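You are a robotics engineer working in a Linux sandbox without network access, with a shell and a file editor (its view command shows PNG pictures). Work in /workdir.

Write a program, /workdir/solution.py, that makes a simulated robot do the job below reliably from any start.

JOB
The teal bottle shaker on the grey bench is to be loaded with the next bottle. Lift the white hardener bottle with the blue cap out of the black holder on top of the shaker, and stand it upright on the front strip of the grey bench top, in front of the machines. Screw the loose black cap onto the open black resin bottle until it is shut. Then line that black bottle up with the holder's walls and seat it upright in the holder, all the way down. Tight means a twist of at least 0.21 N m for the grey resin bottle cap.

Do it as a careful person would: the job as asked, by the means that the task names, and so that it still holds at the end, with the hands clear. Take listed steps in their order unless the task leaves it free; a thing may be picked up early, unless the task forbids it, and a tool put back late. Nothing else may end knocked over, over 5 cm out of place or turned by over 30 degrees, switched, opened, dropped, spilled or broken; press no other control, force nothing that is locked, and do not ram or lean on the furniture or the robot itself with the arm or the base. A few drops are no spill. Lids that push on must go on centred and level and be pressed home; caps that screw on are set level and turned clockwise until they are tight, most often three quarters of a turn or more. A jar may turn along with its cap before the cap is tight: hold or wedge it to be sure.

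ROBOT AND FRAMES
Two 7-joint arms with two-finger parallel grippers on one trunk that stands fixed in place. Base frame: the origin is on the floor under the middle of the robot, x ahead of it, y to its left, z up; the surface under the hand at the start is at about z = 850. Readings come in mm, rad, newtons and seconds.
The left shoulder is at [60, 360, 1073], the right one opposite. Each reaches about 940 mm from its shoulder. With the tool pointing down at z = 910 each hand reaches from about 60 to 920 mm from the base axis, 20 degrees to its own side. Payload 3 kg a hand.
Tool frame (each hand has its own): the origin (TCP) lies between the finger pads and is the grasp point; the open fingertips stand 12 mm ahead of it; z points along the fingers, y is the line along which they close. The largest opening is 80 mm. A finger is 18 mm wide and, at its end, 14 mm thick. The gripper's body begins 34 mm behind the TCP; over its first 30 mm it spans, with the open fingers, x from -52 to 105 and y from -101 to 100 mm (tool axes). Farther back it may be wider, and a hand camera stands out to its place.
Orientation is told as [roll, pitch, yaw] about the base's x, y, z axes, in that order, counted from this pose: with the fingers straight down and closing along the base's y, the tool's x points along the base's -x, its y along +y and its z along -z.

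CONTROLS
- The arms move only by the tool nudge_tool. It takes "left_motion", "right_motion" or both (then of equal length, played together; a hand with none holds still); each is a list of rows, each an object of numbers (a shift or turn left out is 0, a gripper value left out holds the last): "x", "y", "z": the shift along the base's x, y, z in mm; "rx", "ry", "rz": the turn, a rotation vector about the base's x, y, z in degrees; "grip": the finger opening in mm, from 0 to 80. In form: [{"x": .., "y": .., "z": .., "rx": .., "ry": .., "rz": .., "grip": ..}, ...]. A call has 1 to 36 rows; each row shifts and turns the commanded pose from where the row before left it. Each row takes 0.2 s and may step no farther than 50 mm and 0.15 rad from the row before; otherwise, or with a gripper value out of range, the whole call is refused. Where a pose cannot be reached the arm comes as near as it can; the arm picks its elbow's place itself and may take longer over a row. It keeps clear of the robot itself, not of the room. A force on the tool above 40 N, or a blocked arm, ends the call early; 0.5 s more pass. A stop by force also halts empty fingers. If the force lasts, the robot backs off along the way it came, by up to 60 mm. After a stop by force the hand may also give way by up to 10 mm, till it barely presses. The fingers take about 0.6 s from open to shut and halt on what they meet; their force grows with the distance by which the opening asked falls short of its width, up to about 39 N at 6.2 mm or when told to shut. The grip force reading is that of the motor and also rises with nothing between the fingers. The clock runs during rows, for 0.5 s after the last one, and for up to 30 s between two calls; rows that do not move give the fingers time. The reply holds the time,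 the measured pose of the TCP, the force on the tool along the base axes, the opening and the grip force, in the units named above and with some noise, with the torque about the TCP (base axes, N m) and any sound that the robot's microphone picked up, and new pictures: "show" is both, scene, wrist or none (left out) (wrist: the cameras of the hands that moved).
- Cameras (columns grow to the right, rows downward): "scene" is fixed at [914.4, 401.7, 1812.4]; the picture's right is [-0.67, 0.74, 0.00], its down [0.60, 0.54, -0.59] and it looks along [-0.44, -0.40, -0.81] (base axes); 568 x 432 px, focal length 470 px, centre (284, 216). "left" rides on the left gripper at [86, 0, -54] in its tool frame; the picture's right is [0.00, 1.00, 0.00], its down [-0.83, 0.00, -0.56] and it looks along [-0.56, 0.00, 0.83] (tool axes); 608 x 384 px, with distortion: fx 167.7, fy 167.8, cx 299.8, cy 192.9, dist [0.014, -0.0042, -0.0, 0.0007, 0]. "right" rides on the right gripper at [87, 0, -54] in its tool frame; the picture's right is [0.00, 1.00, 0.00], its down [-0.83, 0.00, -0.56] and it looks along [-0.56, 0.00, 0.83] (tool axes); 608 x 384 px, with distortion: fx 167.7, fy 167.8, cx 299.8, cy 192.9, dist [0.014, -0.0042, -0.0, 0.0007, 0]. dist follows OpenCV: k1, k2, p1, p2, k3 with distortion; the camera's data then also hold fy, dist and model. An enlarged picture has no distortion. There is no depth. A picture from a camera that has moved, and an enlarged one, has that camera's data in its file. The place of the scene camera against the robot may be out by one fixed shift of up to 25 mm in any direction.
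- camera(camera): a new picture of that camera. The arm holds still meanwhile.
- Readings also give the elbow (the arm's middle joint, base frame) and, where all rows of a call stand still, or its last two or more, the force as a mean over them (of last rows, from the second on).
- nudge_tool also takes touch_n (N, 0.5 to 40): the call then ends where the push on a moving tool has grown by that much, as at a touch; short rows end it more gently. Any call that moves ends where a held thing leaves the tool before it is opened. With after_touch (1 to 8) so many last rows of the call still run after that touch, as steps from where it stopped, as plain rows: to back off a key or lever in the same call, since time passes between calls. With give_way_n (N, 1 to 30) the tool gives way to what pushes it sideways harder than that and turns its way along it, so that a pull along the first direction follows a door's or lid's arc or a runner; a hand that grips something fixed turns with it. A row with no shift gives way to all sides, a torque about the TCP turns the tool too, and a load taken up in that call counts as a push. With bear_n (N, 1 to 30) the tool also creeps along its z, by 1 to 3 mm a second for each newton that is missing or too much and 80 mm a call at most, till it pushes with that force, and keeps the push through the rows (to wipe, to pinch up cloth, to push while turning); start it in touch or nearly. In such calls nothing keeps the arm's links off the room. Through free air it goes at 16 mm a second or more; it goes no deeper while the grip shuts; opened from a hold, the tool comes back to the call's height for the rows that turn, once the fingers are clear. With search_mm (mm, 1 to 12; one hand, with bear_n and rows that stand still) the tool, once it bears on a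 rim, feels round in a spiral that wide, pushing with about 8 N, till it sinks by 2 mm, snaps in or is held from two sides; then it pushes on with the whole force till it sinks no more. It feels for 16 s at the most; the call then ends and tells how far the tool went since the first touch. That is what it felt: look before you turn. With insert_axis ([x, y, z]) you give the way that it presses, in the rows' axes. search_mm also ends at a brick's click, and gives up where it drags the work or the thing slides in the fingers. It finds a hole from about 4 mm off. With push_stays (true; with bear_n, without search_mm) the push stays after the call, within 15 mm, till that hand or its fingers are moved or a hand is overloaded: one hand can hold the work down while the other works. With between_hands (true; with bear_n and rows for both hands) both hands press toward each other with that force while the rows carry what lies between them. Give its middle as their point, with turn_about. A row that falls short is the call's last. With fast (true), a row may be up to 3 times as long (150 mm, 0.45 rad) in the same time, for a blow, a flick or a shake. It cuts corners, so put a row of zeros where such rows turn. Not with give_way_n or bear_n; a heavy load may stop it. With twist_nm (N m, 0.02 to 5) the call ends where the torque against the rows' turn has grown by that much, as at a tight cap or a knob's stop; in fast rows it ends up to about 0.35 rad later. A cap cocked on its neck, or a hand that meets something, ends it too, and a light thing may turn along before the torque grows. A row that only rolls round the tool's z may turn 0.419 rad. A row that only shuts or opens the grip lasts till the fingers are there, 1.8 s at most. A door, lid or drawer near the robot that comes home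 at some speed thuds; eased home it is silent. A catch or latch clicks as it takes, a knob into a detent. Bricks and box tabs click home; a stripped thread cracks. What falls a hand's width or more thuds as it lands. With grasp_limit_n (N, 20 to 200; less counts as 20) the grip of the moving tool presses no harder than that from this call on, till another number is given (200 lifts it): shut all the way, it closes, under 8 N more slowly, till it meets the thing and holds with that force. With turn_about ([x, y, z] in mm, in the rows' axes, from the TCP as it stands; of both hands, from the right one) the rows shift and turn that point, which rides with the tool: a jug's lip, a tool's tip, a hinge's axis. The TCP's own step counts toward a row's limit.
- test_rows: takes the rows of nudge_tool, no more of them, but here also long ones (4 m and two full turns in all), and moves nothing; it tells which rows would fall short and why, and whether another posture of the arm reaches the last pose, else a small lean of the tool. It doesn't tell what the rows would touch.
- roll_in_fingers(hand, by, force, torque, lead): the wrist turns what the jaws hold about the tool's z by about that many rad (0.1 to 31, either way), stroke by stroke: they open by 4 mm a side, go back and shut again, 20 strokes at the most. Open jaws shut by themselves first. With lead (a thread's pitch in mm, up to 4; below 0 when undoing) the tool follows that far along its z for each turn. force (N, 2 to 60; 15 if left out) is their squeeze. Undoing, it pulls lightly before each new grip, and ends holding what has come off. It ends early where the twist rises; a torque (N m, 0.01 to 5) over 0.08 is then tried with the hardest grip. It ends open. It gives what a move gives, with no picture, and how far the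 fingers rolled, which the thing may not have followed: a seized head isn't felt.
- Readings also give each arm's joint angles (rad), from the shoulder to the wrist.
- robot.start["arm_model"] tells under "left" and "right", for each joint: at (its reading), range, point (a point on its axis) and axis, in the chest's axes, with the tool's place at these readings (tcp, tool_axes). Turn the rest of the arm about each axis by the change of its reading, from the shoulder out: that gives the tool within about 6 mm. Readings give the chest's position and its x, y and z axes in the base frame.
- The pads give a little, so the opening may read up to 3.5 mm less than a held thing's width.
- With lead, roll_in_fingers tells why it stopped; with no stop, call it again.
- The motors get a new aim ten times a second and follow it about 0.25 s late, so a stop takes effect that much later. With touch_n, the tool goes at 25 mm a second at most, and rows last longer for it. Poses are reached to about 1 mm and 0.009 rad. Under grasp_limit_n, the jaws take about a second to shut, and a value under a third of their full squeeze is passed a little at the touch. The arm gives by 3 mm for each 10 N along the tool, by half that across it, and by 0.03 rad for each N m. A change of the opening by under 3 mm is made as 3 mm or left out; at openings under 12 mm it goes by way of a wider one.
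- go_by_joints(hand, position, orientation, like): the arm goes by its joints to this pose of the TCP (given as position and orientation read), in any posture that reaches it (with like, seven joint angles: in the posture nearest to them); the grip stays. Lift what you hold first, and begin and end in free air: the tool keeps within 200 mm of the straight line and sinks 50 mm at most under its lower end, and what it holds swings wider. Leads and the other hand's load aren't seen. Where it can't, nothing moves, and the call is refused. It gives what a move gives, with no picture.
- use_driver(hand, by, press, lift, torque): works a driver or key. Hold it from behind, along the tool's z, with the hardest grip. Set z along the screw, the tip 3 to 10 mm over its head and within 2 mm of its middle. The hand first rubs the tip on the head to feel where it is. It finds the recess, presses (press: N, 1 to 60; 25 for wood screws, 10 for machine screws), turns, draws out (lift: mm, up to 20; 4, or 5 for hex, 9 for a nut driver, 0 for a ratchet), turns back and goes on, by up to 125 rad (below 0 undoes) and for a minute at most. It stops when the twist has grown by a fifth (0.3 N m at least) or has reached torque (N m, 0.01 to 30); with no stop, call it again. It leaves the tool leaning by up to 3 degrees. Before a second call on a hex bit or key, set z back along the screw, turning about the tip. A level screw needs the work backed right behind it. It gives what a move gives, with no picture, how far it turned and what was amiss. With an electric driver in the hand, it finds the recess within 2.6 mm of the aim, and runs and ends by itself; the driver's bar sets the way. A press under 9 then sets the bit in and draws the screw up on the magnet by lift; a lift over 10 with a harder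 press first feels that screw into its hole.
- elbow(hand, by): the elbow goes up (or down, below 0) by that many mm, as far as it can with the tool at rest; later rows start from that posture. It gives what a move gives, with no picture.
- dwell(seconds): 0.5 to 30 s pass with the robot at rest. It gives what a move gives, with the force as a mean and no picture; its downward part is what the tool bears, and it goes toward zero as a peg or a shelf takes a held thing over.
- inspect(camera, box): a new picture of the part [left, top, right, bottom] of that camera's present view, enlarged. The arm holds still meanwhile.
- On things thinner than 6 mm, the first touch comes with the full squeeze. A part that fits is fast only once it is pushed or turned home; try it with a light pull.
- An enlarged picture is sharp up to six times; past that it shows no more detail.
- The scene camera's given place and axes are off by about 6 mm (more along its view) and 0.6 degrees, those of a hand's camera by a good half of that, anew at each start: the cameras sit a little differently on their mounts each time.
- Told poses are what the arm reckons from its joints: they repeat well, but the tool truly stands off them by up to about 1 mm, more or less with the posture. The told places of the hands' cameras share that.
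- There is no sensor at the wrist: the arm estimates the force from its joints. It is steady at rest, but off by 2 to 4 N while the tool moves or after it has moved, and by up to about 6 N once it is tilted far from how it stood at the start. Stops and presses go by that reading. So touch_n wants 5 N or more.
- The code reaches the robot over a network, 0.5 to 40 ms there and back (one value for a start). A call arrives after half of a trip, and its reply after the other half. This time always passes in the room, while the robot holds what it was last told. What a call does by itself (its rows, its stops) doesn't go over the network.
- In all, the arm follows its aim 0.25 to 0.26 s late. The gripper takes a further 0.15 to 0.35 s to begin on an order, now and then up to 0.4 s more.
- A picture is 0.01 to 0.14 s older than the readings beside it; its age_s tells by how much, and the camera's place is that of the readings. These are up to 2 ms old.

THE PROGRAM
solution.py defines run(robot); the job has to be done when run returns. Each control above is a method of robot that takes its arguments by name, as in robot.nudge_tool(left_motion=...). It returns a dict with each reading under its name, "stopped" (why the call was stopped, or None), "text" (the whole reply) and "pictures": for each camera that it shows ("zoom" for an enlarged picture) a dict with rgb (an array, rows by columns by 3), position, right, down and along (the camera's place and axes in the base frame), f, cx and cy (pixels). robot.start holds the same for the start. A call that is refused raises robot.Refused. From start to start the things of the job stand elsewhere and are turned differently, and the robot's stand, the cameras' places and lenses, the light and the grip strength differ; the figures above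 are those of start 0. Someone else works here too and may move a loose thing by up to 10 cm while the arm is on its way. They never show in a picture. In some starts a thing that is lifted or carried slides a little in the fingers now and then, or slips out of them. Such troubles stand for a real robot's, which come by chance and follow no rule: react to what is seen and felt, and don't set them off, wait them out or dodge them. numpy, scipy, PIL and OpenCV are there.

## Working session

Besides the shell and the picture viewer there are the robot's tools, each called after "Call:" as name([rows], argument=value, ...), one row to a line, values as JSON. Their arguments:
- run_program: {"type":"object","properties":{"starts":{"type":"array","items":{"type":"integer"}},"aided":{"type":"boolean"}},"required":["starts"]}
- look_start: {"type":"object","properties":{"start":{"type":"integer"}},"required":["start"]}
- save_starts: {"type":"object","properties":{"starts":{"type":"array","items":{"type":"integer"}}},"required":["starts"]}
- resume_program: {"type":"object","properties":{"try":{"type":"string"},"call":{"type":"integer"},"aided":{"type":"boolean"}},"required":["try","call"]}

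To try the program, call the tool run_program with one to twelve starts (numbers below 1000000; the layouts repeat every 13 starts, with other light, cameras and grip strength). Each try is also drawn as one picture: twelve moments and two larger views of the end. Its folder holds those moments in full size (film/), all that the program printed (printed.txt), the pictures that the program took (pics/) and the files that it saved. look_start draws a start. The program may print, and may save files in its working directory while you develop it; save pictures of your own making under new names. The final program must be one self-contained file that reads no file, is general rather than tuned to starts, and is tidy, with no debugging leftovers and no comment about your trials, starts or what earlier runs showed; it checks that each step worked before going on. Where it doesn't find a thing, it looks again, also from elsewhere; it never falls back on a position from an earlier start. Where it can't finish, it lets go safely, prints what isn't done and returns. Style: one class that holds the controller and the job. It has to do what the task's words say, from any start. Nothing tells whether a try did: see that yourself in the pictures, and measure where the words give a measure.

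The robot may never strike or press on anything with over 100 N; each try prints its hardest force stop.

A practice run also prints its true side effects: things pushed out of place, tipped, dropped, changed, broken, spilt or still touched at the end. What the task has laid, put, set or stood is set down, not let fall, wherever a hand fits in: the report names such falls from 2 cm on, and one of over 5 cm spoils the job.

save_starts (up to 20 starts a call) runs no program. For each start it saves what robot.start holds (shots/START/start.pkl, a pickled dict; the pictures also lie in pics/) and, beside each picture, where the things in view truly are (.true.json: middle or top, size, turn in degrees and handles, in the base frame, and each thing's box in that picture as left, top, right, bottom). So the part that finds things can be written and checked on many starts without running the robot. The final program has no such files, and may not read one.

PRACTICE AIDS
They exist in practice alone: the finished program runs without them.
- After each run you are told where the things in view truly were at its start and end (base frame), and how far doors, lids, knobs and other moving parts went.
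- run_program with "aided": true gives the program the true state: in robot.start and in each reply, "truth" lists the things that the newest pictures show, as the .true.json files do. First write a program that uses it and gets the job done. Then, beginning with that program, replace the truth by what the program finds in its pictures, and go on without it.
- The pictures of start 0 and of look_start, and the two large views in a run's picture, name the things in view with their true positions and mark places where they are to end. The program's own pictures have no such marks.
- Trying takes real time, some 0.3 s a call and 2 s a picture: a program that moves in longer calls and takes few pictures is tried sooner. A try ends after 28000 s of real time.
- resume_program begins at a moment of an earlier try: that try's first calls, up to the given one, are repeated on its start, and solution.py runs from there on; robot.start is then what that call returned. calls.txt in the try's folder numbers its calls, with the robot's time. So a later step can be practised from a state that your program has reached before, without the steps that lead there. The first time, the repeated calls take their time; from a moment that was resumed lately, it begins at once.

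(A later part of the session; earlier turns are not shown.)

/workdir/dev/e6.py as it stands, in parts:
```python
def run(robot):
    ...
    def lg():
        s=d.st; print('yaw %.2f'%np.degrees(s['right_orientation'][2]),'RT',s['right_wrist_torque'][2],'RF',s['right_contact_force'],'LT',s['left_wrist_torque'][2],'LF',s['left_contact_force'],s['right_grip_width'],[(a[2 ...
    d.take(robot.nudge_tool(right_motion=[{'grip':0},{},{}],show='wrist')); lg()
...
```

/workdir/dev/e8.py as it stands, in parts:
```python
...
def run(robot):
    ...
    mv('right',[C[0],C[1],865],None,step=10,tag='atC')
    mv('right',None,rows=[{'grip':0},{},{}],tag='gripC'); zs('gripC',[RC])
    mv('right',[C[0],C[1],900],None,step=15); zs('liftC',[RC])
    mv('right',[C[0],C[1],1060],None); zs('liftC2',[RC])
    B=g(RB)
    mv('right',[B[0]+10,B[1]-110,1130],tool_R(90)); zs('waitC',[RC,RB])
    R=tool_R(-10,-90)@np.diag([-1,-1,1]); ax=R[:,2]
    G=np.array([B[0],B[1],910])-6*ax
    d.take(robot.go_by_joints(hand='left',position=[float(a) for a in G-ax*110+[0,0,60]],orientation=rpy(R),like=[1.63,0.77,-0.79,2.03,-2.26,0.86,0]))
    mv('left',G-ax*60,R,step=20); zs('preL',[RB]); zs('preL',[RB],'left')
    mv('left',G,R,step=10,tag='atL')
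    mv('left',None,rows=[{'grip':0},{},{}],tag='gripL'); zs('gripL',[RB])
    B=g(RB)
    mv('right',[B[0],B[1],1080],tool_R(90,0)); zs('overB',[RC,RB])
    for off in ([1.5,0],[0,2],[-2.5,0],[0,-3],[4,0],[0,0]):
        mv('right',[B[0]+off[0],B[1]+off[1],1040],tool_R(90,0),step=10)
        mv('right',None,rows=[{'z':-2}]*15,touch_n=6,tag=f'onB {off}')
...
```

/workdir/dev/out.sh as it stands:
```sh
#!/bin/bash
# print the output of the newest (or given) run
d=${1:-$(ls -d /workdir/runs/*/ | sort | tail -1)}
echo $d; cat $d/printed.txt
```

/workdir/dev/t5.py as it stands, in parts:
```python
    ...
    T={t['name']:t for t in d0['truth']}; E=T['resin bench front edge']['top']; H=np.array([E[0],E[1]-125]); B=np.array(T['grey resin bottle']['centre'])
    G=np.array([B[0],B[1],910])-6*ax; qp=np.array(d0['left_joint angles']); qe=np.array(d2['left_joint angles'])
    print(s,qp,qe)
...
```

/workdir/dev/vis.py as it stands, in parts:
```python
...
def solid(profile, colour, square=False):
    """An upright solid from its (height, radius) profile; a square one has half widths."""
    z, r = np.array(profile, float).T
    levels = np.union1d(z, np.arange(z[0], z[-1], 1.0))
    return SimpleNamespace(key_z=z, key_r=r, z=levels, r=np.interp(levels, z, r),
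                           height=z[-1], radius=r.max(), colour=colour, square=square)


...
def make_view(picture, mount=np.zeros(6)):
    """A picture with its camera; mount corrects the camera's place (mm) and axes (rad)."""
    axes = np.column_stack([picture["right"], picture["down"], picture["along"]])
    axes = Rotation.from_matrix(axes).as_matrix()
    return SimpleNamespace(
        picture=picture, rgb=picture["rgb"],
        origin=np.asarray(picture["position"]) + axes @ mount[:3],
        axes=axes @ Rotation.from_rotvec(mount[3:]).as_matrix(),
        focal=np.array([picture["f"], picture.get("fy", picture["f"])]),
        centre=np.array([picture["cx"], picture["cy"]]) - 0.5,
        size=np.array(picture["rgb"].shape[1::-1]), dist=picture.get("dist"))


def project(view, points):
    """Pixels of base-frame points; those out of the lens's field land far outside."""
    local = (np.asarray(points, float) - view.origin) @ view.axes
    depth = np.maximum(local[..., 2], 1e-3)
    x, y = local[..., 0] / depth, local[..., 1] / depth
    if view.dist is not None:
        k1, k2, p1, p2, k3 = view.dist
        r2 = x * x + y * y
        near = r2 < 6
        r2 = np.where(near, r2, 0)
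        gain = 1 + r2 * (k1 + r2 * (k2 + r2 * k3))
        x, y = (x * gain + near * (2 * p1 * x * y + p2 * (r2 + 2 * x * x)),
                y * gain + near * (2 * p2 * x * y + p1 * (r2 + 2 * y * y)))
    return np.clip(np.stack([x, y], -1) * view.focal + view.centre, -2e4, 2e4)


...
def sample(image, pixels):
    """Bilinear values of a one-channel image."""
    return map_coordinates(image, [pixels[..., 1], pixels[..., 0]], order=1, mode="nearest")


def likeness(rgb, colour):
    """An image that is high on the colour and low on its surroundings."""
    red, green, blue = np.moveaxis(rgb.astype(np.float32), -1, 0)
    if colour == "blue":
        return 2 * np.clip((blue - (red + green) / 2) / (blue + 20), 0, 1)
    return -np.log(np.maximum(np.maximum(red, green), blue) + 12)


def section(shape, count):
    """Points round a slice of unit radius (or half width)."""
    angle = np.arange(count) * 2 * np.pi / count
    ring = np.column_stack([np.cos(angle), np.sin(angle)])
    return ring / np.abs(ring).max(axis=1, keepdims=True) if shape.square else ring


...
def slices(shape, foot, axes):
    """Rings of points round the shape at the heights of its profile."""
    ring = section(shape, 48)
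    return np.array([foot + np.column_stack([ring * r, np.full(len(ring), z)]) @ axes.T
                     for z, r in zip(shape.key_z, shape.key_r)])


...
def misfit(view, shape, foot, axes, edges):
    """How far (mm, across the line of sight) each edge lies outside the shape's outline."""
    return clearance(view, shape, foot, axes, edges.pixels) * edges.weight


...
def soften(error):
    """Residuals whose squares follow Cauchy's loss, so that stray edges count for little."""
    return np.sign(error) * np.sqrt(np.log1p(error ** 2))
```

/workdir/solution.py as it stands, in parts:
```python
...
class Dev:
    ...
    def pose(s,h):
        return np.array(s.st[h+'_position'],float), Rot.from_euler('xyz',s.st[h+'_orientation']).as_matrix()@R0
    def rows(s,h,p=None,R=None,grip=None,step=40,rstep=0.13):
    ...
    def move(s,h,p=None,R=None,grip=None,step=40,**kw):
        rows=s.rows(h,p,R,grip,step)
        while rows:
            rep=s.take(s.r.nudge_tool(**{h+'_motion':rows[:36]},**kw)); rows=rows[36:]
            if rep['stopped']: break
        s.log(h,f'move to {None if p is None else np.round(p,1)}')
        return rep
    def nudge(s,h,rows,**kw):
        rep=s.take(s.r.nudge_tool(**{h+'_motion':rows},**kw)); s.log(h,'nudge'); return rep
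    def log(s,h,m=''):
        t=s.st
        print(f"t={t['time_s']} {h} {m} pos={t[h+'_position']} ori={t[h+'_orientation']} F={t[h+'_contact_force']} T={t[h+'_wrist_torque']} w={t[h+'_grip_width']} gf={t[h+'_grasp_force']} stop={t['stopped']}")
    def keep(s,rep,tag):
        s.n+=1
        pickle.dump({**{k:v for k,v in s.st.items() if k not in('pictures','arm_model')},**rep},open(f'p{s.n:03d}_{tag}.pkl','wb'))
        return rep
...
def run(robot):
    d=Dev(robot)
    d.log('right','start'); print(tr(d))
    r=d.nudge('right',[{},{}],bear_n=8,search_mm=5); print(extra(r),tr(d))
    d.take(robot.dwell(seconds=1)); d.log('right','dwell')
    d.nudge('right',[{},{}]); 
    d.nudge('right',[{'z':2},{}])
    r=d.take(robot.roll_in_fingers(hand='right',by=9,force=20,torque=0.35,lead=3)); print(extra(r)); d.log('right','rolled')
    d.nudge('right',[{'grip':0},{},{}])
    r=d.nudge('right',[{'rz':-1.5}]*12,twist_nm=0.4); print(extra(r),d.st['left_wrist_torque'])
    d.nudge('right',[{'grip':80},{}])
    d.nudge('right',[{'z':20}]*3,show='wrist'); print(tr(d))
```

Call:
resume_program(try="010_start7", call=111, aided=true)

```text
start 7: the program ran to its end; ended at 153 s after 9 calls; force stops 0; side effects: grey resin is still touched; picture: runs/011_start7/film.png
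truly, at the start (base frame, mm): hardener bottle middle [740.0, -190.0, 1020.0], turned 90.0 degrees; resin bench front edge top [510.0, 360.0, 850.0], turned -90.0 degrees; grey resin bottle middle [533.0, -105.0, 934.0], turned -131.0 degrees; hardener bottle cap middle [740.0, -190.0, 1087.0], turned 90.0 degrees; ultrasonic cleaner lid middle [754.0, 130.0, 1005.0], turned to -0.0 degrees (shut 0.0, open 95.0); stirring stick middle [646.0, -460.0, 920.0], turned 90.0 degrees; bottle shaker plug middle [690.0, -345.0, 882.0], turned 90.0 degrees; bottle shaker holder middle [740.0, -190.0, 960.0], slid to -0.0 (shut -8.0, open 8.0); stirrer pot middle [630.0, -460.0, 890.0], turned 90.0 degrees; ultrasonic cleaner clean button middle [674.0, 155.0, 898.0], slid to -0.0 (shut 0.0, open 3.0); sooty hot end middle [520.0, 80.0, 873.0], turned -90.0 degrees; ultrasonic cleaner power switch middle [674.0, 200.0, 902.0], turned to -7.0 degrees (shut -7.0, open 7.0); sooty hot end middle [520.0, 150.0, 873.0], turned -90.0 degrees; bottle shaker mix button middle [645.0, -175.0, 898.0], slid to -0.0 (shut 0.0, open 3.0); grey resin bottle cap middle [500.0, -250.0, 860.0], turned 90.0 degrees; vacuum pot power switch middle [725.0, -495.0, 905.0], turned to -7.0 degrees (shut -7.0, open 7.0)
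truly, at the end (base frame, mm): hardener bottle middle [511.0, 235.0, 924.0], turned 130.0 degrees; resin bench front edge top [510.0, 360.0, 850.0], turned -90.0 degrees; grey resin bottle middle [532.0, -106.0, 934.0], turned -132.0 degrees; bottle shaker holder well top [740.0, -190.0, 946.0], turned -90.0 degrees; grey resin bottle cap middle [532.0, -106.0, 1012.0], turned 55.0 degrees; bottle shaker power switch middle [645.0, -135.0, 902.0], turned to -7.0 degrees (shut -7.0, open 7.0); bottle shaker mix button middle [645.0, -175.0, 898.0], slid to -0.0 (shut 0.0, open 3.0); sooty hot end middle [520.0, 80.0, 873.0], turned -90.0 degrees; bottle shaker middle [740.0, -190.0, 892.0], turned -90.0 degrees; bottle shaker holder middle [740.0, -190.0, 960.0], slid to 0.0 (shut -8.0, open 8.0); resin bench fourth top drawer middle [628.0, -166.0, 700.0], slid to 0.0 (shut 0.0, open 360.0); sooty hot end middle [520.0, 150.0, 873.0], turned -90.0 degrees; bottle shaker plug middle [690.0, -345.0, 882.0], turned 90.0 degrees; ultrasonic cleaner clean button middle [674.0, 155.0, 898.0], slid to -0.0 (shut 0.0, open 3.0); ultrasonic cleaner lid middle [754.0, 130.0, 1005.0], turned to -0.0 degrees (shut 0.0, open 95.0); bottle shaker cord middle [780.0, -316.0, 865.0]
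truly, parts that move: ultrasonic cleaner lid turns from 0 (shut) to 95 (open) degrees: -0 at the start, -0 to -0 on the way, -0 at the end; bottle shaker holder slides from -8 (shut) to 8 (open) mm: -0 at the start, -0 to -0 on the way, 0 at the end; ultrasonic cleaner clean button slides from 0 (shut) to 3 (open) mm: -0 at the start, -0 to -0 on the way, -0 at the end; ultrasonic cleaner power switch turns from -7 (shut) to 7 (open) degrees: -7 at the start, -7 to -7 on the way, -7 at the end; bottle shaker mix button slides from 0 (shut) to 3 (open) mm: -0 at the start, -0 to -0 on the way, -0 at the end; vacuum pot power switch turns from -7 (shut) to 7 (open) degrees: -7 at the start, -7 to -7 on the way, -7 at the end; bottle shaker power switch turns from -7 (shut) to 7 (open) degrees: -7 at the start, -7 to -7 on the way, -7 at the end; vacuum pot lid turns from 0 (shut) to 100 (open) degrees: -0 at the start, -0 to -0 on the way, -0 at the end
ight start pos=[537.1, -106.3, 1032.3] ori=[0.0, 0.002, 1.571] F=[1.5, 1.1, -0.4] T=[-0.19, 0.02, 0.07] w=38.7 gf=42.0 stop=None
[('bottle', [533.0, -106.0, 934.0], -131.0, 0), ('le cap', [538.0, -106.0, 1028.0], 103.0, 0)]
t=103.6 right nudge pos=[532.1, -105.4, 1018.7] ori=[0.0, 0.0, 1.571] F=[1.1, -0.5, -0.1] T=[-0.05, 0.09, -0.08] w=38.7 gf=42.0 stop=stopped in row 2 (right hand): it sank and bears again, or is held from two sides; the commanded pose is now the measured one
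["right joints allow a turn about the tool's z of: [3.142, -2.443]", 'the right tool went since the first touch: [-5.2, 0.8, -13.5]', 'stopped in row 2 (right hand): it sank and bears again, or is held from two sides; the commanded pose is now the measured one'] [('bottle', [532.0, -106.0, 934.0], -131.0, 0), ('le cap', [532.0, -106.0, 1015.0], 103.0, 0)]
t=105.1 right dwell pos=[532.1, -105.5, 1018.7] ori=[0.0, 0.0, 1.571] F=[1.0, -0.3, -0.5] T=[-0.05, 0.07, -0.07] w=38.7 gf=42.0 stop=None
t=106.1 right nudge pos=[532.1, -105.5, 1018.7] ori=[0.0, 0.0, 1.571] F=[1.1, -0.3, -0.4] T=[-0.06, 0.08, -0.07] w=38.7 gf=42.3 stop=None
t=107.2 right nudge pos=[531.9, -105.3, 1021.2] ori=[-0.002, 0.0, 1.571] F=[1.9, 0.0, -2.1] T=[-0.04, 0.16, -0.14] w=38.7 gf=41.2 stop=None
['fingers rolled: 6.859', 'strokes: 5', 'stopped: the twist at the wrist rose to the torque asked for']
t=146.2 right rolled pos=[531.8, -105.6, 1015.9] ori=[0.003, 0.0, 1.782] F=[0.3, 0.3, -1.4] T=[-0.26, 0.07, 0.15] w=60.2 gf=0.1 stop=the twist at the wrist rose to the torque asked for
t=148.3 right nudge pos=[531.8, -105.6, 1015.9] ori=[0.003, 0.0, 1.782] F=[0.9, 0.3, -1.3] T=[-0.25, 0.12, 0.14] w=38.7 gf=42.6 stop=None
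t=150.7 right nudge pos=[531.7, -105.7, 1015.9] ori=[0.005, 0.0, 1.69] F=[0.5, 2.1, -0.6] T=[-0.32, 0.13, 0.2] w=38.7 gf=41.6 stop=stopped in row 6 (right hand): the torque grew by the amount asked; the commanded pose is now the measured one
["right joints allow a turn about the tool's z of: [3.142, -2.443]", 'stopped in row 6 (right hand): the torque grew by the amount asked; the commanded pose is now the measured one'] [0.28, 0.23, -0.29]
t=152.1 right nudge pos=[531.8, -105.8, 1015.9] ori=[0.005, 0.0, 1.691] F=[1.3, 2.0, -0.9] T=[-0.3, 0.12, 0.09] w=80.0 gf=0.1 stop=None
t=153.2 right nudge pos=[531.1, -106.0, 1076.0] ori=[0.005, -0.002, 1.691] F=[2.2, 0.6, -1.5] T=[-0.23, 0.14, -0.02] w=80.0 gf=0.0 stop=None
[('bottle', [532.0, -106.0, 934.0], -132.0, 0), ('le cap', [532.0, -106.0, 1012.0], 55.0, 0)]
```

```bash
cd /workdir && dev/out.sh | cut -c1-420
```

```text
/workdir/runs/011_start7/
t=90.1 right start pos=[537.1, -106.3, 1032.3] ori=[0.0, 0.002, 1.571] F=[1.5, 1.1, -0.4] T=[-0.19, 0.02, 0.07] w=38.7 gf=42.0 stop=None
[('bottle', [533.0, -106.0, 934.0], -131.0, 0), ('le cap', [538.0, -106.0, 1028.0], 103.0, 0)]
t=103.6 right nudge pos=[532.1, -105.4, 1018.7] ori=[0.0, 0.0, 1.571] F=[1.1, -0.5, -0.1] T=[-0.05, 0.09, -0.08] w=38.7 gf=42.0 stop=stopped in row 2 (right hand): it sank and bears again, or is held from two sides; the commanded pose is now the measured one
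["right joints allow a turn about the tool's z of: [3.142, -2.443]", 'the right tool went since the first touch: [-5.2, 0.8, -13.5]', 'stopped in row 2 (right hand): it sank and bears again, or is held from two sides; the commanded pose is now the measured one'] [('bottle', [532.0, -106.0, 934.0], -131.0, 0), ('le cap', [532.0, -106.0, 1015.0], 103.0, 0)]
t=105.1 right dwell pos=[532.1, -105.5, 1018.7] ori=[0.0, 0.0, 1.571] F=[1.0, -0.3, -0.5] T=[-0.05, 0.07, -0.07] w=38.7 gf=42.0 stop=None
t=106.1 right nudge pos=[532.1, -105.5, 1018.7] ori=[0.0, 0.0, 1.571] F=[1.1, -0.3, -0.4] T=[-0.06, 0.08, -0.07] w=38.7 gf=42.3 stop=None
t=107.2 right nudge pos=[531.9, -105.3, 1021.2] ori=[-0.002, 0.0, 1.571] F=[1.9, 0.0, -2.1] T=[-0.04, 0.16, -0.14] w=38.7 gf=41.2 stop=None
['fingers rolled: 6.859', 'strokes: 5', 'stopped: the twist at the wrist rose to the torque asked for']
t=146.2 right rolled pos=[531.8, -105.6, 1015.9] ori=[0.003, 0.0, 1.782] F=[0.3, 0.3, -1.4] T=[-0.26, 0.07, 0.15] w=60.2 gf=0.1 stop=the twist at the wrist rose to the torque asked for
t=148.3 right nudge pos=[531.8, -105.6, 1015.9] ori=[0.003, 0.0, 1.782] F=[0.9, 0.3, -1.3] T=[-0.25, 0.12, 0.14] w=38.7 gf=42.6 stop=None
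t=150.7 right nudge pos=[531.7, -105.7, 1015.9] ori=[0.005, 0.0, 1.69] F=[0.5, 2.1, -0.6] T=[-0.32, 0.13, 0.2] w=38.7 gf=41.6 stop=stopped in row 6 (right hand): the torque grew by the amount asked; the commanded pose is now the measured one
["right joints allow a turn about the tool's z of: [3.142, -2.443]", 'stopped in row 6 (right hand): the torque grew by the amount asked; the commanded pose is now the measured one'] [0.28, 0.23, -0.29]
t=152.1 right nudge pos=[531.8, -105.8, 1015.9] ori=[0.005, 0.0, 1.691] F=[1.3, 2.0, -0.9] T=[-0.3, 0.12, 0.09] w=80.0 gf=0.1 stop=None
t=153.2 right nudge pos=[531.1, -106.0, 1076.0] ori=[0.005, -0.002, 1.691] F=[2.2, 0.6, -1.5] T=[-0.23, 0.14, -0.02] w=80.0 gf=0.0 stop=None
[('bottle', [532.0, -106.0, 934.0], -132.0, 0), ('le cap', [532.0, -106.0, 1012.0], 55.0, 0)]
```

```bash
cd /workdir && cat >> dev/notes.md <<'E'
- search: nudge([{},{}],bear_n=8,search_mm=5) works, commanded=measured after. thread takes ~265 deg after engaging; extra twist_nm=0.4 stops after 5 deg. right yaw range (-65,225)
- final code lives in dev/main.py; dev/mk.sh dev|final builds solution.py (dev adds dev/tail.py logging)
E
cat > dev/main.py <<'E'
"""Loads the bottle shaker: hardener out, resin bottle capped, lined up and seated.

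Lengths are in mm and places in the base frame. Things are found by fitting their outlines to
enlarged pictures of the right hand's camera, whose mount is measured first. The right hand does
the handling; the left one holds the resin bottle while its cap is screwed on.
"""
import warnings
from types import SimpleNamespace

import cv2
import numpy as np
from scipy.ndimage import distance_transform_edt, map_coordinates
from scipy.optimize import least_squares
from scipy.spatial.transform import Rotation

UP = np.array([0.0, 0.0, 1.0])
FINGERS_DOWN = np.diag([-1.0, 1.0, -1.0])
RIGHT_SHOULDER = np.array([60.0, -360.0])
LEFT_PARK = np.array([300.0, 560.0, 1230.0])
LEFT_SIDE_POSTURE = [1.6, -0.1, -0.6, 2.45, -2.2, 1.1, -0.65]
OPEN = 80

BENCH_Z = 850.0
HOLDER_FLOOR_Z = BENCH_Z + 96
TRAVEL_Z = BENCH_Z + 335        # a bottle that hangs from the hand clears the machines
LOOK_Z = BENCH_Z + 380
BLUE_CAP_RISE = 131             # from the hardener's foot to the rim of its cap
STRIP_MIDDLE = 80               # from the bench's front edge
LABEL_HALF_ANGLE = 76           # degrees
TIGHT_NM = 0.4
ATTEMPTS = 4


# ---------------------------------------------------------------- shapes

def solid(name, profile, colour="black", hold=0.0, support=0.45, lowest=-np.inf, square=False):
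    """An upright solid from its (height, radius) profile; a square one has half widths.

    hold is the height at which it is gripped, support the share of its outline that a picture
    has to bear out, and lowest the height below which the outline is left aside."""
    z, r = np.array(profile, float).T
    levels = np.union1d(z, np.arange(z[0], z[-1], 1.0))
    return SimpleNamespace(name=name, key_z=z, key_r=r, z=levels, r=np.interp(levels, z, r),
                           height=z[-1], radius=r.max(), colour=colour, hold=hold,
                           support=support, lowest=lowest, square=square)


CAP_PROFILE = [(0, 19.9), (17.5, 20), (19, 19.7), (20, 18.4)]
BODY_PROFILE = [(0, 33), (1.2, 34.5), (4, 35.9), (110, 35.9), (114, 35.4), (120, 33.1),
                (145.4, 17.3), (145.6, 19.9), (147.6, 19.9), (147.8, 16.9)]
SHUT_PROFILE = BODY_PROFILE + [(151.8, 16.9)] + [(152 + z, r) for z, r in CAP_PROFILE]
BLACK_CAP = solid("the black cap", CAP_PROFILE, hold=15, support=0.7)
BLUE_CAP = solid("the hardener", [(-4.6, 19.9), (17.5, 20.2), (19.2, 19.8), (20.2, 19)], "blue", 10)
OPEN_BOTTLE = solid("the resin bottle", BODY_PROFILE + [(167.3, 16.9), (168, 16.2)])
SHUT_BOTTLE = solid("the resin bottle", SHUT_PROFILE, hold=162, support=0.3)
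SEATED_BOTTLE = solid("the resin bottle", SHUT_PROFILE, hold=162, lowest=112)
HOLDER = solid("the holder", [(-1, 50.5), (2.1, 50.5), (2.2, 47.7), (52.4, 47.7)], square=True)


def section(shape, count):
    """Points round a slice of unit radius (or half width)."""
    angle = np.arange(count) * 2 * np.pi / count
    ring = np.column_stack([np.cos(angle), np.sin(angle)])
    return ring / np.abs(ring).max(axis=1, keepdims=True) if shape.square else ring


def slices(shape, foot, axes):
    """Rings of points round the shape at the heights of its profile."""
    ring = section(shape, 48)
    return np.array([foot + np.column_stack([ring * r, np.full(len(ring), z)]) @ axes.T
                     for z, r in zip(shape.key_z, shape.key_r)])


# ---------------------------------------------------------------- geometry

def level(place, z):
    return np.array([place[0], place[1], z], float)


def apart(one, other):
    """The level distance between two places."""
    return float(np.hypot(one[0] - other[0], one[1] - other[1]))


def bearing(vector):
    return float(np.degrees(np.arctan2(vector[1], vector[0])))


def turned(yaw):
    return Rotation.from_euler("z", yaw, degrees=True).as_matrix()


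def tilt(axes):
    return float(np.degrees(np.arccos(np.clip(axes[2, 2], -1, 1))))


def tool(yaw, lean=0.0):
    """Tool axes with the fingers down, leaning forward toward the bearing yaw (degrees)."""
    return Rotation.from_euler("yz", [-lean, yaw], degrees=True).as_matrix() @ FINGERS_DOWN


def outward(place):
    """The bearing from the right shoulder: the hand reaches farthest leaning that way."""
    return bearing(place[:2] - RIGHT_SHOULDER)


def to_quarter_turn(angle):
    """The least turn (degrees) that brings the angle to a multiple of 90."""
    return 45 - (angle + 45) % 90


def clear_yaw(place, obstacles):
    """The yaw that keeps an upright hand at place clear of round (x, y, radius) obstacles."""
    def merit(yaw):
        local = (obstacles[:, :2] - place[:2]) @ turned(yaw)[:2, :2]
        beyond = np.maximum(np.maximum(local - [52, 101], [-110, -101] - local), 0)
        gap = np.min(np.linalg.norm(beyond, axis=1) - obstacles[:, 2])
        return min(gap, 35) - abs(yaw - 80) / 30

    return max(range(-50, 190, 10), key=merit)


# ---------------------------------------------------------------- pictures

def make_view(picture, mount):
    """A picture with its camera; mount corrects the camera's place (mm) and axes (rad)."""
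    axes = np.column_stack([picture["right"], picture["down"], picture["along"]])
    axes = Rotation.from_matrix(axes).as_matrix()
    return SimpleNamespace(
        picture=picture, rgb=picture["rgb"],
        origin=np.asarray(picture["position"]) + axes @ mount[:3],
        axes=axes @ Rotation.from_rotvec(mount[3:]).as_matrix(),
        focal=np.array([picture["f"], picture.get("fy", picture["f"])]),
        centre=np.array([picture["cx"], picture["cy"]]) - 0.5,
        size=np.array(picture["rgb"].shape[1::-1]), dist=picture.get("dist"))


def project(view, points):
    """Pixels of base-frame points; those out of the lens's field land far outside."""
    local = (np.asarray(points, float) - view.origin) @ view.axes
    depth = np.maximum(local[..., 2], 1e-3)
    x, y = local[..., 0] / depth, local[..., 1] / depth
    if view.dist is not None:
        k1, k2, p1, p2, k3 = view.dist
        near = x * x + y * y < 6
        r2 = np.where(near, x * x + y * y, 0)
        gain = 1 + r2 * (k1 + r2 * (k2 + r2 * k3))
        x, y = (x * gain + near * (2 * p1 * x * y + p2 * (r2 + 2 * x * x)),
                y * gain + near * (2 * p2 * x * y + p1 * (r2 + 2 * y * y)))
    return np.clip(np.stack([x, y], -1) * view.focal + view.centre, -2e4, 2e4)


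def in_picture(view, pixels, margin=0):
    return np.all((pixels >= margin) & (pixels <= view.size - 1 - margin), axis=-1)


def sample(image, pixels):
    """Bilinear values of a one-channel image."""
    return map_coordinates(image.astype(np.float32), [pixels[..., 1], pixels[..., 0]],
                           order=1, mode="nearest")


def likeness(rgb, colour):
    """An image that is high on the colour and low on its surroundings."""
    red, green, blue = np.moveaxis(rgb.astype(np.float32), -1, 0)
    if colour == "blue":
        return 2 * np.clip((blue - (red + green) / 2) / (blue + 20), 0, 1)
    return -np.log(np.maximum(np.maximum(red, green), blue) + 12)


def grid(centre, span, step):
    """Places on a level square round centre, indexed by x and y."""
    offsets = np.arange(-span, span + step / 2, step)
    x, y = np.meshgrid(offsets, offsets, indexing="ij")
    return centre + np.dstack([x, y, np.zeros_like(x)])


def outline_scores(view, shape, places, margin):
    """For each foot place, how well the picture shows the round, upright shape there (0 to 1)."""
    ring = section(shape, 16)
    drop = view.origin[2] - places[0, 2]
    scale = drop / (drop - shape.key_z)
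    offset = places[:, :2] - view.origin[:2]
    # Seen on the plane of its foot, the shape is a row of scaled slices.
    outer = np.argmax(((offset @ ring.T)[..., None] + shape.key_r) * scale, axis=-1)
    rim = (offset[:, None] + ring * shape.key_r[outer][..., None]) * scale[outer][..., None]
    rim = np.concatenate([rim, (rim + np.roll(rim, 1, axis=1)) / 2], axis=1)
    normal = np.concatenate([ring, (ring + np.roll(ring, 1, axis=0)) / 2])
    image = likeness(view.rgb, shape.colour)

    def values(flat):
        heights = np.full(flat.shape[:2], places[0, 2])
        pixels = project(view, np.dstack([flat + view.origin[:2], heights]))
        return sample(image, pixels), in_picture(view, pixels)

    inside, _ = values(rim - margin * normal)
    outside, seen = values(rim + margin * normal)
    core, _ = values((rim[:, ::4] + rim.mean(axis=1, keepdims=True)) / 2)
    edge = np.clip((inside - outside) / 0.6, 0, 1) * seen
    filled = np.clip((core - np.median(outside, axis=1, keepdims=True)) / 0.6, 0, 1)
    return edge.mean(axis=1) * (0.5 + 0.5 * filled.mean(axis=1))


def likely_places(view, shape, near, span):
    """Up to three foot places for the shape, level with near and within span of it, best first."""
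    places = grid(near, span, 4.0).reshape(-1, 3)
    scores = outline_scores(view, shape, places, 5.0)
    found = []
    for _ in range(3):
        place = places[np.argmax(scores)]
        close = grid(place, 6, 1.0).reshape(-1, 3)
        fine = outline_scores(view, shape, close, 3.0)
        found.append((fine.max(), close[np.argmax(fine)]))
        scores = np.where(np.linalg.norm(places - place, axis=1) < 30, 0, scores)
    return [place for score, place in sorted(found, key=lambda pair: -pair[0]) if score > 0.3]


def ray_gaps(view, shape, foot, axes, pixels):
    """By how many mm the rays through pixels of an enlarged picture miss each slice."""
    rays = np.column_stack([(pixels - view.centre) / view.focal, np.ones(len(pixels))])
    rays = rays @ view.axes.T @ axes
    eye = (view.origin - foot) @ axes
    length = (shape.z - eye[2]) / rays[:, 2:]
    x, y = eye[0] + length * rays[:, :1], eye[1] + length * rays[:, 1:2]
    return (np.maximum(np.abs(x), np.abs(y)) if shape.square else np.hypot(x, y)) - shape.r


def outline(view, shape, foot, axes):
    """Evenly spread pixels on the outline that the shape would have."""
    mask = np.zeros(view.size[::-1], np.uint8)
    rings = np.round(project(view, slices(shape, foot, axes))).astype(np.int32)
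    for lower, upper in zip(rings, rings[1:]):
        cv2.fillConvexPoly(mask, cv2.convexHull(np.vstack([lower, upper])), 1)
    contours, _ = cv2.findContours(mask, cv2.RETR_EXTERNAL, cv2.CHAIN_APPROX_NONE)
    pixels = np.vstack([contour[:, 0] for contour in contours] + [np.zeros((0, 2))])
    pixels = pixels[::max(1, len(pixels) // 200)]
    heights = shape.z[np.argmin(ray_gaps(view, shape, foot, axes, pixels), axis=1)]
    return pixels[heights >= shape.lowest]


def find_edges(view, shape, foot, axes, reach):
    """The picture's edges within reach (mm) of the shape's outline."""
    pixels = outline(view, shape, foot, axes)
    total = max(len(pixels), 1)
    pixels = pixels[in_picture(view, pixels, 3)]
    slope = np.column_stack([ray_gaps(view, shape, foot, axes, pixels + step).min(axis=1)
                             - ray_gaps(view, shape, foot, axes, pixels - step).min(axis=1)
                             for step in np.eye(2) / 2])
    steepness = np.maximum(np.linalg.norm(slope, axis=1), 1e-3)
    normal = slope / steepness[:, None]
    pixel_size = np.linalg.norm(foot + UP * shape.height / 2 - view.origin) / view.focal[0]
    half = int(max(reach / pixel_size, 4)) + 3
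    along = np.arange(-half, half + 1)
    lines = pixels[:, None] + along[:, None] * normal[:, None]
    smooth = cv2.GaussianBlur(view.rgb.astype(np.float32), (0, 0), 1.0)
    values = sample(likeness(smooth, shape.colour), lines)
    step = (values[:, :-4] - values[:, 4:]) * in_picture(view, lines[:, 2:-2], 2)
    peak = np.argmax(step * np.exp(-0.5 * (along[2:-2] / half) ** 2), axis=1)
    clear = step[np.arange(len(pixels)), peak] > 0.2
    # The edge itself lies at the centre of the fall in the plain, not the logarithmic, picture.
    plain = -smooth.mean(axis=2) if shape.colour == "black" else smooth[..., 2] - smooth[..., 0]
    fall = np.maximum(-np.gradient(sample(plain, lines), axis=1), 0) ** 2
    fall *= np.abs(along - along[peak + 2][:, None]) <= 3
    shift = fall @ along / np.maximum(fall.sum(axis=1), 1e-6)
    return SimpleNamespace(pixels=(pixels + shift[:, None] * normal)[clear], total=total,
                           weight=(pixel_size / steepness)[clear])


def misfit(view, shape, foot, axes, edges):
    """How far (mm, across the line of sight) each edge lies outside the shape's outline."""
    return ray_gaps(view, shape, foot, axes, edges.pixels).min(axis=1) * edges.weight


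def soften(error):
    """Residuals whose squares follow Cauchy's loss, so that stray edges count for little."""
    return np.sign(error) * np.sqrt(np.log1p(error ** 2)) / 3


def fit(view, shape, foot, axes, slack, reach):
    """The pose of the shape that fits an enlarged picture.

    slack is how far (mm, rad) the given pose may be off, along and about its own axes."""
    slack = np.array(slack, float)
    pivot = UP * shape.hold

    def pose(change):
        new_axes = axes @ Rotation.from_rotvec(change[3:] * slack[3:]).as_matrix()
        return foot + axes @ (pivot + change[:3] * slack[:3]) - new_axes @ pivot, new_axes

    def residuals(change, edges, scale):
        return np.r_[soften(misfit(view, shape, *pose(change), edges) / scale), change]

    change = np.zeros(6)
    for span in (reach, reach / 2, 1.5, 1.0):
        edges = find_edges(view, shape, *pose(change), span)
        change = least_squares(residuals, change, args=(edges, span / 4), max_nfev=25).x
    foot, axes = pose(change)
    support = np.sum(np.abs(misfit(view, shape, foot, axes, edges)) < 0.7) / edges.total
    return SimpleNamespace(shape=shape, foot=foot, axes=axes, view=view, edges=edges,
                           support=support)


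def calibrate(things):
    """The camera mount under which the sightings of each thing on the bench agree.

    things holds a list of fits for each thing. Also gives the worst sighting's misfit (mm)."""
    spread = np.array([3, 3, 4, 0.005, 0.005, 0.005])

    def errors(unknown):
        return [misfit(make_view(seen.view.picture, unknown[:6] * spread), seen.shape,
                       level(place, BENCH_Z), np.eye(3), seen.edges)
                for place, sightings in zip(unknown[6:].reshape(-1, 2), things)
                for seen in sightings]

    def residuals(unknown, scale):
        return np.r_[soften(np.concatenate(errors(unknown)) / scale), unknown[:6]]

    places = [np.median([seen.foot[:2] for seen in sightings], axis=0) for sightings in things]
    unknown = np.r_[np.zeros(6), np.ravel(places)]
    for scale in (2.0, 0.5):
        unknown = least_squares(residuals, unknown, args=(scale,), max_nfev=25).x
    return unknown[:6] * spread, max(np.median(np.abs(error)) for error in errors(unknown))


def label_bearing(bottle):
    """The bearing of the resin bottle's label, from an end of its pink band; None if none shows."""
    angles = bearing(bottle.view.origin - bottle.foot) + np.arange(-62, 63)
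    ring = bottle.shape.radius * np.array([turned(angle)[:, 0] for angle in angles])
    band = bottle.foot + ring + np.arange(72, 86, 2)[:, None, None] * bottle.axes[:, 2]
    pixels = project(bottle.view, band)
    red, green = (sample(bottle.view.rgb[..., channel], pixels).mean(axis=0) for channel in (0, 1))
    window = np.r_[np.ones(6), 0, -np.ones(6)] / 6
    rise = np.convolve(np.log(red + 10), window, "valid")
    pinker = np.convolve((red - green) / (red + 10), window, "valid")
    strength = np.abs(rise) * (pinker * np.sign(rise) > 0.08)
    end = np.argmax(strength)
    if strength[end] < 0.5 or end in (0, len(strength) - 1):
        return None
    return angles[end + 6] + np.sign(rise[end]) * LABEL_HALF_ANGLE


def free_spot(view, near, avoid):
    """A free place on the bench's front strip, away from the places to avoid; None if none shows.

    near lies on the bench, in the part that is searched. Bare bench shows no edges."""
    step = 2.0
    places = grid(near, 200, step)
    pixels = project(view, places)
    grey = sample(np.log(cv2.GaussianBlur(view.rgb, (0, 0), 0.8).mean(axis=2) + 15), pixels)
    slope_x, slope_y = np.gradient(cv2.GaussianBlur(grey, (0, 0), 1.0))
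    seen = in_picture(view, pixels, 4)
    across = ((np.abs(slope_x) > 0.03) & seen).mean(axis=1) > 0.6
    fronts = places[across & (places[:, 0, 0] < near[0]), 0, 0]
    if not len(fronts):
        return None
    room = step * distance_transform_edt(np.pad(seen & (np.hypot(slope_x, slope_y) < 0.04), 1))
    good = (room[1:-1, 1:-1] > 65) & (np.abs(places[..., 0] - fronts.max() + 3 - STRIP_MIDDLE) < 6)
    for place in avoid:
        good &= np.linalg.norm(places[..., :2] - place[:2], axis=-1) > 200
    return min(places[good], key=lambda place: apart(place, RIGHT_SHOULDER), default=None)


# ---------------------------------------------------------------- the robot

class ShakerLoader:
    """The controller and the job. A step that goes wrong raises RuntimeError and is tried anew."""

    def __init__(self, robot):
        self.robot = robot
        self.now = dict(robot.start)
        self.mount = np.zeros(6)
        self.cap = self.bottle = self.hardener = self.holder = None     # foot places
        self.taken_at = None        # the pose in which the right hand took what it holds
        self.left_hold = None       # the left hand's pose at the bottle, while it is out there
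        self.left_parked = None     # its joint angles when parked
        self.cap_on_neck = False

    # ---- moving

    def call(self, control, **arguments):
        reply = getattr(self.robot, control)(**arguments)
        self.now.update(reply)
        return reply

    def rows(self, hand, rows, **options):
        """Plays rows and tells why they were stopped, if they were."""
        stopped = self.call("nudge_tool", **{f"{hand}_motion": rows}, **options)["stopped"]
        if hand == "right" and self.taken_at is not None and not self.holding():
            raise RuntimeError("the load slipped out of the fingers")
        return stopped

    def position(self, hand="right"):
        return np.array(self.now[f"{hand}_position"], float)

    def rotation(self, hand="right"):
        angles = self.now[f"{hand}_orientation"]
        return Rotation.from_euler("xyz", angles).as_matrix() @ FINGERS_DOWN

    def holding(self):
        return 30 < self.now["right_grip_width"] < 46

    def grip(self, opening, hand="right"):
        self.rows(hand, [{"grip": opening}, {}, {}])
        return self.now[f"{hand}_grip_width"]

    def move(self, position, rotation=None, step=35, hand="right", **options):
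        """A straight move in rows of at most step mm, checked for arrival."""
        rotation = self.rotation(hand) if rotation is None else rotation
        for _ in range(3):
            shift = position - self.position(hand)
            turn = Rotation.from_matrix(rotation @ self.rotation(hand).T).as_rotvec()
            count = int(max(np.linalg.norm(shift) / step, np.linalg.norm(turn) / 0.12)) + 1
            values = np.r_[shift, np.degrees(turn)] / count
            row = dict(zip(("x", "y", "z", "rx", "ry", "rz"), values.tolist()))
            stopped = self.rows(hand, [row] * min(count, 35) + [{}], **options)
            if stopped:
                raise RuntimeError(f"the {hand} hand was {stopped}")
            left_over = Rotation.from_matrix(rotation @ self.rotation(hand).T).magnitude()
            if np.linalg.norm(position - self.position(hand)) < 2.5 and left_over < 0.025:
                return
        raise RuntimeError(f"the {hand} hand did not get to {np.round(position)}")

    def rise(self):
        if self.position()[2] < TRAVEL_Z - 5:
            self.move(level(self.position(), TRAVEL_Z), step=25)

    def travel(self, position, rotation):
        """Takes the right hand over the top of everything to a pose."""
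        turn = Rotation.from_matrix(rotation @ self.rotation().T).magnitude()
        if apart(position, self.position()) > 25 or turn > 0.2:
            self.rise()
            self.move(level(position, max(position[2], TRAVEL_Z)), rotation, step=30)
        self.move(position, rotation, step=25)

    def swing_left(self, position, rotation, posture):
        with warnings.catch_warnings():
            warnings.simplefilter("ignore")     # a level tool has no unique roll and yaw
            angles = Rotation.from_matrix(rotation @ FINGERS_DOWN.T).as_euler("xyz")
        self.call("go_by_joints", hand="left", position=position.tolist(),
                  orientation=angles.tolist(), like=posture)
        if np.linalg.norm(position - self.position("left")) > 10:
            raise RuntimeError("the left arm did not finish its swing")

    def lower_to_touch(self, depth):
        """Lowers the right hand gently by up to depth; tells whether it met something."""
        return bool(self.rows("right", [{"z": -2.5}] * min(int(depth / 2.5) + 1, 36), touch_n=6))

    # ---- seeing

    def look(self):
        return make_view(self.call("camera", camera="right")["pictures"]["right"], self.mount)

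    def measure(self, shape, foot, axes=np.eye(3), slack=(15, 15, 1.5, 0.02, 0.02, 0),
                reach=6.0, view=None):
        """Fits the shape to an enlarged picture of where it is expected; None if out of sight."""
        view = view or self.look()
        pixels = project(view, slices(shape, foot, axes)).reshape(-1, 2)
        pixels = pixels[in_picture(view, pixels)]
        if len(pixels) < 48:
            return None
        middle = (pixels.min(axis=0) + pixels.max(axis=0)) / 2
        half = np.maximum(np.ptp(pixels, axis=0) * 0.55 + 8, view.size / 12)
        box = np.r_[np.maximum(middle - half, 0), np.minimum(middle + half, view.size)]
        picture = self.call("inspect", camera="right", box=[int(edge) for edge in box])
        return fit(make_view(picture["pictures"]["zoom"], self.mount), shape, foot, axes,
                   slack, reach)

    def locate(self, shape, near, span=130):
        """The thing standing upright within span of near, as seen from here; else None."""
        view = self.look()
        places = [near] if shape is SEATED_BOTTLE else likely_places(view, shape, near, span)
        for place in places:
            seen = self.measure(shape, place, view=view)
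            if (seen and seen.support > shape.support and tilt(seen.axes) < 6
                    and abs(seen.foot[2] - near[2]) < 8):
                return seen
        return None

    def look_from(self, place, yaw):
        """Points the camera at a place from above, along the bearing yaw."""
        offset = (place - 60 * turned(yaw)[:, 0])[:2] - RIGHT_SHOULDER
        offset *= min(1, 650 / np.linalg.norm(offset))
        self.travel(level(RIGHT_SHOULDER + offset, LOOK_Z), tool(yaw, 20))

    def find(self, shape, near, span=130):
        """Looks for the thing from here, then from other sides and farther afield."""
        seen = self.locate(shape, near, span)
        for yaw in (outward(near), 100, -40):
            if seen is None:
                self.look_from(near, yaw)
                seen = self.locate(shape, near, max(span, 260))
        if seen is None:
            raise RuntimeError(f"{shape.name} is nowhere to be seen standing upright")
        return seen

    def in_hand(self, shape):
        """The offset from the TCP to the foot of the held thing, and the thing's axes."""
        across = self.rotation()[:, 1]
        axes = turned(bearing(across) - 90)
        foot = self.position() - shape.hold * UP
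        seen = self.measure(shape, foot, axes, slack=(4, 0.3, 2, 0, 0.03, 0))
        if seen is None or seen.support < 0.25:
            return foot - self.position(), axes
        return seen.foot - self.position(), seen.axes

    # ---- handling

    def pick(self, shape, foot, orient):
        """Takes a thing by its cap with the tool axes orient(foot), and lifts it."""
        for _ in range(ATTEMPTS):
            rotation = orient(foot)
            hover = foot + shape.hold * UP - 45 * rotation[:, 2]
            self.travel(hover, rotation)
            seen = self.locate(shape, foot, 12)
            if seen is not None and apart(seen.foot, foot) < 6:
                break
            self.rise()
            foot = self.find(shape, foot).foot
        else:
            raise RuntimeError(f"{shape.name} does not stay where it was seen")
        self.move(level(seen.foot, foot[2] + shape.hold), rotation, step=8, touch_n=10)
        self.grip(0)
        if not self.holding():
            raise RuntimeError(f"the fingers missed {shape.name}")
        self.taken_at = self.position(), rotation
        self.move(self.position() + 20 * UP, rotation, step=8)
        self.rise()

    def put_down(self, position, rotation):
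        """Lowers the load at a TCP position until it stands, and lets go."""
        self.travel(level(position, TRAVEL_Z), rotation)
        self.move(position + 75 * UP, rotation, step=20)
        if not self.lower_to_touch(85) or abs(self.position()[2] - position[2]) > 8:
            raise RuntimeError("the load did not come to rest at the expected height")
        self.release()
        self.move(self.position() - 45 * rotation[:, 2], rotation, step=12)

    def release(self):
        self.taken_at = None
        self.grip(OPEN)

    def hold_bottle(self):
        """Takes the resin bottle from the side with the left hand; the right one watches."""
        rotation = tool(-10, 90) @ np.diag([-1.0, -1.0, 1.0])
        for _ in range(ATTEMPTS):
            self.travel(level(self.bottle + [0, -130, 0], BENCH_Z + 280), tool(90))
            seen = self.locate(self.bottle_shape(), self.bottle)
            if seen is None or apart(seen.foot, self.bottle) > 15:
                self.withdraw_left()
                self.bottle = level(self.find(self.bottle_shape(), self.bottle).foot, BENCH_Z)
                continue
            self.bottle = level(seen.foot, BENCH_Z)
            grasp = self.bottle + 60 * UP - 6 * rotation[:, 2]
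            if self.left_hold is None:
                self.swing_left(grasp + [-100, 60, 200], rotation, LEFT_SIDE_POSTURE)
                self.left_hold = grasp, rotation
                self.move(grasp - 100 * rotation[:, 2] + 60 * UP, rotation, 25, "left")
                self.move(grasp - 70 * rotation[:, 2], rotation, 20, "left")
                continue
            self.left_hold = grasp, rotation
            self.move(grasp - 55 * rotation[:, 2], rotation, 15, "left")
            self.move(grasp, rotation, 8, "left", touch_n=10)
            if not 64 < self.grip(0, "left") < 76:
                raise RuntimeError("the left hand missed the resin bottle")
            return
        raise RuntimeError("the resin bottle does not stay where it was seen")

    def withdraw_left(self):
        """Backs the left hand off the bottle, and lifts it before it swings over the bench."""
        if self.left_hold is None:
            return
        grasp, rotation = self.left_hold
        self.grip(OPEN, "left")
        if self.position("left")[2] < grasp[2] + 30:
            self.move(grasp - 70 * rotation[:, 2], rotation, 12, "left")
            self.move(grasp - 100 * rotation[:, 2] + 60 * UP, rotation, 20, "left")
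        self.move(grasp + [-100, 60, 200], rotation, 25, "left")
        self.swing_left(LEFT_PARK, FINGERS_DOWN, self.left_parked)
        self.left_hold = None

    def bottle_shape(self):
        return SHUT_BOTTLE if self.cap_on_neck else OPEN_BOTTLE

    def recover(self):
        """Puts back whatever is held and takes both hands clear."""
        if not self.holding():
            self.taken_at = None
        if self.taken_at is None:
            self.release()
            self.call("dwell", seconds=1.5)
        self.rise()
        self.withdraw_left()
        if self.taken_at is not None:
            position, rotation = self.taken_at
            self.travel(position + 75 * UP, rotation)
            self.lower_to_touch(85)
            self.release()
            self.rise()

    # ---- the job

    def survey(self):
        """Finds the resin bottle and its cap, and measures the camera's mount on them."""
        self.move(LEFT_PARK, hand="left")
        self.left_parked = list(self.now["left_joint angles"])
        self.release()
        self.bottle = level(self.find(OPEN_BOTTLE, np.array([600, -150, BENCH_Z]), 320).foot, BENCH_Z)
        self.cap = level(self.find(BLACK_CAP, self.bottle, 280).foot, BENCH_Z)
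        middle = level((self.bottle + self.cap) / 2, BENCH_Z + 280)
        things = {"cap": [], "bottle": []}
        for yaw, lean in ((150, 0), (75, 0), (0, 0), (10, 25)):
            self.travel(middle - 2 * lean * turned(yaw)[:, 0], tool(yaw, lean))
            things["cap"].append(self.locate(BLACK_CAP, self.cap, 20))
            things["bottle"].append(self.locate(OPEN_BOTTLE, self.bottle, 20))
        things = [[seen for seen in sightings if seen] for sightings in things.values()]
        if min(map(len, things)) < 2 or sum(map(len, things)) < 5:
            raise RuntimeError("too few sightings to measure the camera's mount")
        mount, worst = calibrate(things)
        if worst > 1.0:
            raise RuntimeError("the sightings of the cap and the bottle do not agree")
        self.mount = mount

    def choose_spot(self):
        """A free place on the front strip, to the left of the resin bottle."""
        for along, yaw in ((300, 45), (300, 70), (420, 50)):
            near = self.bottle + [0, along, 0]
            self.look_from(near, yaw)
            spot = free_spot(self.look(), near, [self.bottle, self.cap])
            if spot is not None:
                return spot
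        raise RuntimeError("no free place shows on the front strip")

    def unload_hardener(self):
        if self.hardener is None:
            near = level(self.bottle + [200, 0, 0], HOLDER_FLOOR_Z + BLUE_CAP_RISE)
            self.look_from(near - [100, 0, 0], outward(near))
            self.hardener = level(self.find(BLUE_CAP, near, 260).foot, near[2])
            self.holder = level(self.hardener, HOLDER_FLOOR_Z)
        spot = self.choose_spot()
        self.look_from(self.hardener, outward(self.hardener))
        foot = level(self.find(BLUE_CAP, self.hardener).foot, self.hardener[2])
        self.pick(BLUE_CAP, foot, lambda place: tool(outward(place), 40))
        standing = spot + BLUE_CAP_RISE * UP
        self.put_down(standing + BLUE_CAP.hold * UP, tool(outward(spot), 40))
        self.hardener = standing
        if apart(self.find(BLUE_CAP, standing, 40).foot, spot) > 20:
            raise RuntimeError("the hardener does not stand where it was put")

    def cap_grip(self, cap):
        """Upright tool axes for the loose cap that keep the hand off the bottle and the shaker."""
        self.travel(level(cap, BENCH_Z + 280), tool(90))
        self.bottle = level(self.find(OPEN_BOTTLE, self.bottle).foot, BENCH_Z)
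        shaker_front = [[self.holder[0] - 90, self.holder[1] + y, 10] for y in range(-90, 91, 30)]
        obstacles = np.array([[*self.bottle[:2], OPEN_BOTTLE.radius]] + shaker_front)
        return tool(clear_yaw(cap, obstacles))

    def set_cap_on_neck(self):
        """Slides the held cap onto the neck of the held bottle and leaves it there."""
        rotation = tool(90)
        self.travel(level(self.bottle, BENCH_Z + 235), rotation)
        bottle = self.measure(OPEN_BOTTLE, self.bottle, slack=(5, 5, 0, 0.01, 0.01, 0), reach=4)
        if bottle is None or bottle.support < 0.3:
            raise RuntimeError("the bottle's neck is not to be seen")
        mouth = bottle.foot + OPEN_BOTTLE.height * bottle.axes[:, 2]
        offset, axes = self.in_hand(BLACK_CAP)
        if tilt(axes) > 6:
            raise RuntimeError("the cap sits askew in the fingers")
        for height in (20, 8):
            self.move(mouth - offset + height * UP, rotation, step=10)

        def sunk():
            return 8 < mouth[2] - (self.position() + offset)[2] < 20

        self.lower_to_touch(30)
        if not sunk():
            self.rows("right", [{}, {}], bear_n=8, search_mm=5)
        if not sunk():
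            raise RuntimeError("the cap did not slide onto the neck")
        self.bottle = level(self.position() + offset, BENCH_Z)
        self.cap_on_neck = True
        self.release()

    def screw_cap(self):
        """Turns the cap on the held bottle clockwise, and proves its twist at the wrist."""
        self.travel(self.bottle + (SHUT_BOTTLE.hold + 7) * UP, tool(90))
        for _ in range(2):
            reply = self.call("roll_in_fingers", hand="right", by=9, force=20, torque=0.35, lead=3)
            if reply["stopped"]:
                break
        self.grip(0)
        if not self.holding():
            raise RuntimeError("the cap is not between the fingers")
        stopped = self.rows("right", [{"rz": -1.5}] * 24, twist_nm=TIGHT_NM)
        self.release()
        if "torque" not in (stopped or ""):
            raise RuntimeError("the cap did not get tight")

    def shut_bottle(self):
        if not self.cap_on_neck:
            self.look_from(self.cap, 60)
            self.cap = level(self.find(BLACK_CAP, self.cap).foot, BENCH_Z)
            self.pick(BLACK_CAP, self.cap, self.cap_grip)
            self.cap = level(self.taken_at[0], BENCH_Z)
        self.hold_bottle()
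        if not self.cap_on_neck:
            self.set_cap_on_neck()
        self.screw_cap()
        self.travel(level(self.position(), BENCH_Z + 280), tool(90))
        self.move(self.position() + [0, -130, 0])
        self.withdraw_left()

    def lined_up_grip(self, foot, seat_yaw, walls):
        """Tool axes for the bottle such that it is square to the walls when they have seat_yaw."""
        for yaw in (20, 110, -50):
            self.travel(level(foot - 70 * turned(yaw)[:, 0], foot[2] + 225), tool(yaw, 10))
            seen = self.locate(SHUT_BOTTLE, foot, 12)
            label = seen and label_bearing(seen)
            if label is not None:
                return tool(seat_yaw - to_quarter_turn(label - walls), 35)
        raise RuntimeError("the resin bottle's label is not to be seen")

    def seat_bottle(self):
        yaw = outward(self.holder)
        self.travel(level(self.holder - 50 * turned(yaw)[:, 0], HOLDER_FLOOR_Z + 210), tool(yaw, 20))
        holder = self.measure(HOLDER, self.holder, slack=(15, 15, 1, 0, 0, 0.1), reach=14)
        if holder is None or holder.support < 0.6:
            raise RuntimeError("the holder is not to be seen empty")
        self.holder, walls = level(holder.foot, HOLDER_FLOOR_Z), bearing(holder.axes[:, 0])
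        self.look_from(self.bottle, 20)
        self.bottle = level(self.find(SHUT_BOTTLE, self.bottle).foot, BENCH_Z)
        self.pick(SHUT_BOTTLE, self.bottle, lambda foot: self.lined_up_grip(foot, yaw, walls))
        self.bottle = level(self.taken_at[0], BENCH_Z)
        self.travel(level(self.holder - [150, 0, 0], TRAVEL_Z), tool(yaw, 35))
        offset, axes = self.in_hand(SHUT_BOTTLE)
        upright = Rotation.align_vectors([UP], [axes[:, 2]])[0].as_matrix()
        self.put_down(self.holder - upright @ offset, upright @ self.rotation())
        seen = self.locate(SEATED_BOTTLE, self.holder)
        if seen is None or tilt(seen.axes) > 4 or abs(seen.foot[2] - HOLDER_FLOOR_Z) > 4:
            raise RuntimeError("the resin bottle is not upright on the holder's floor")
        self.rise()

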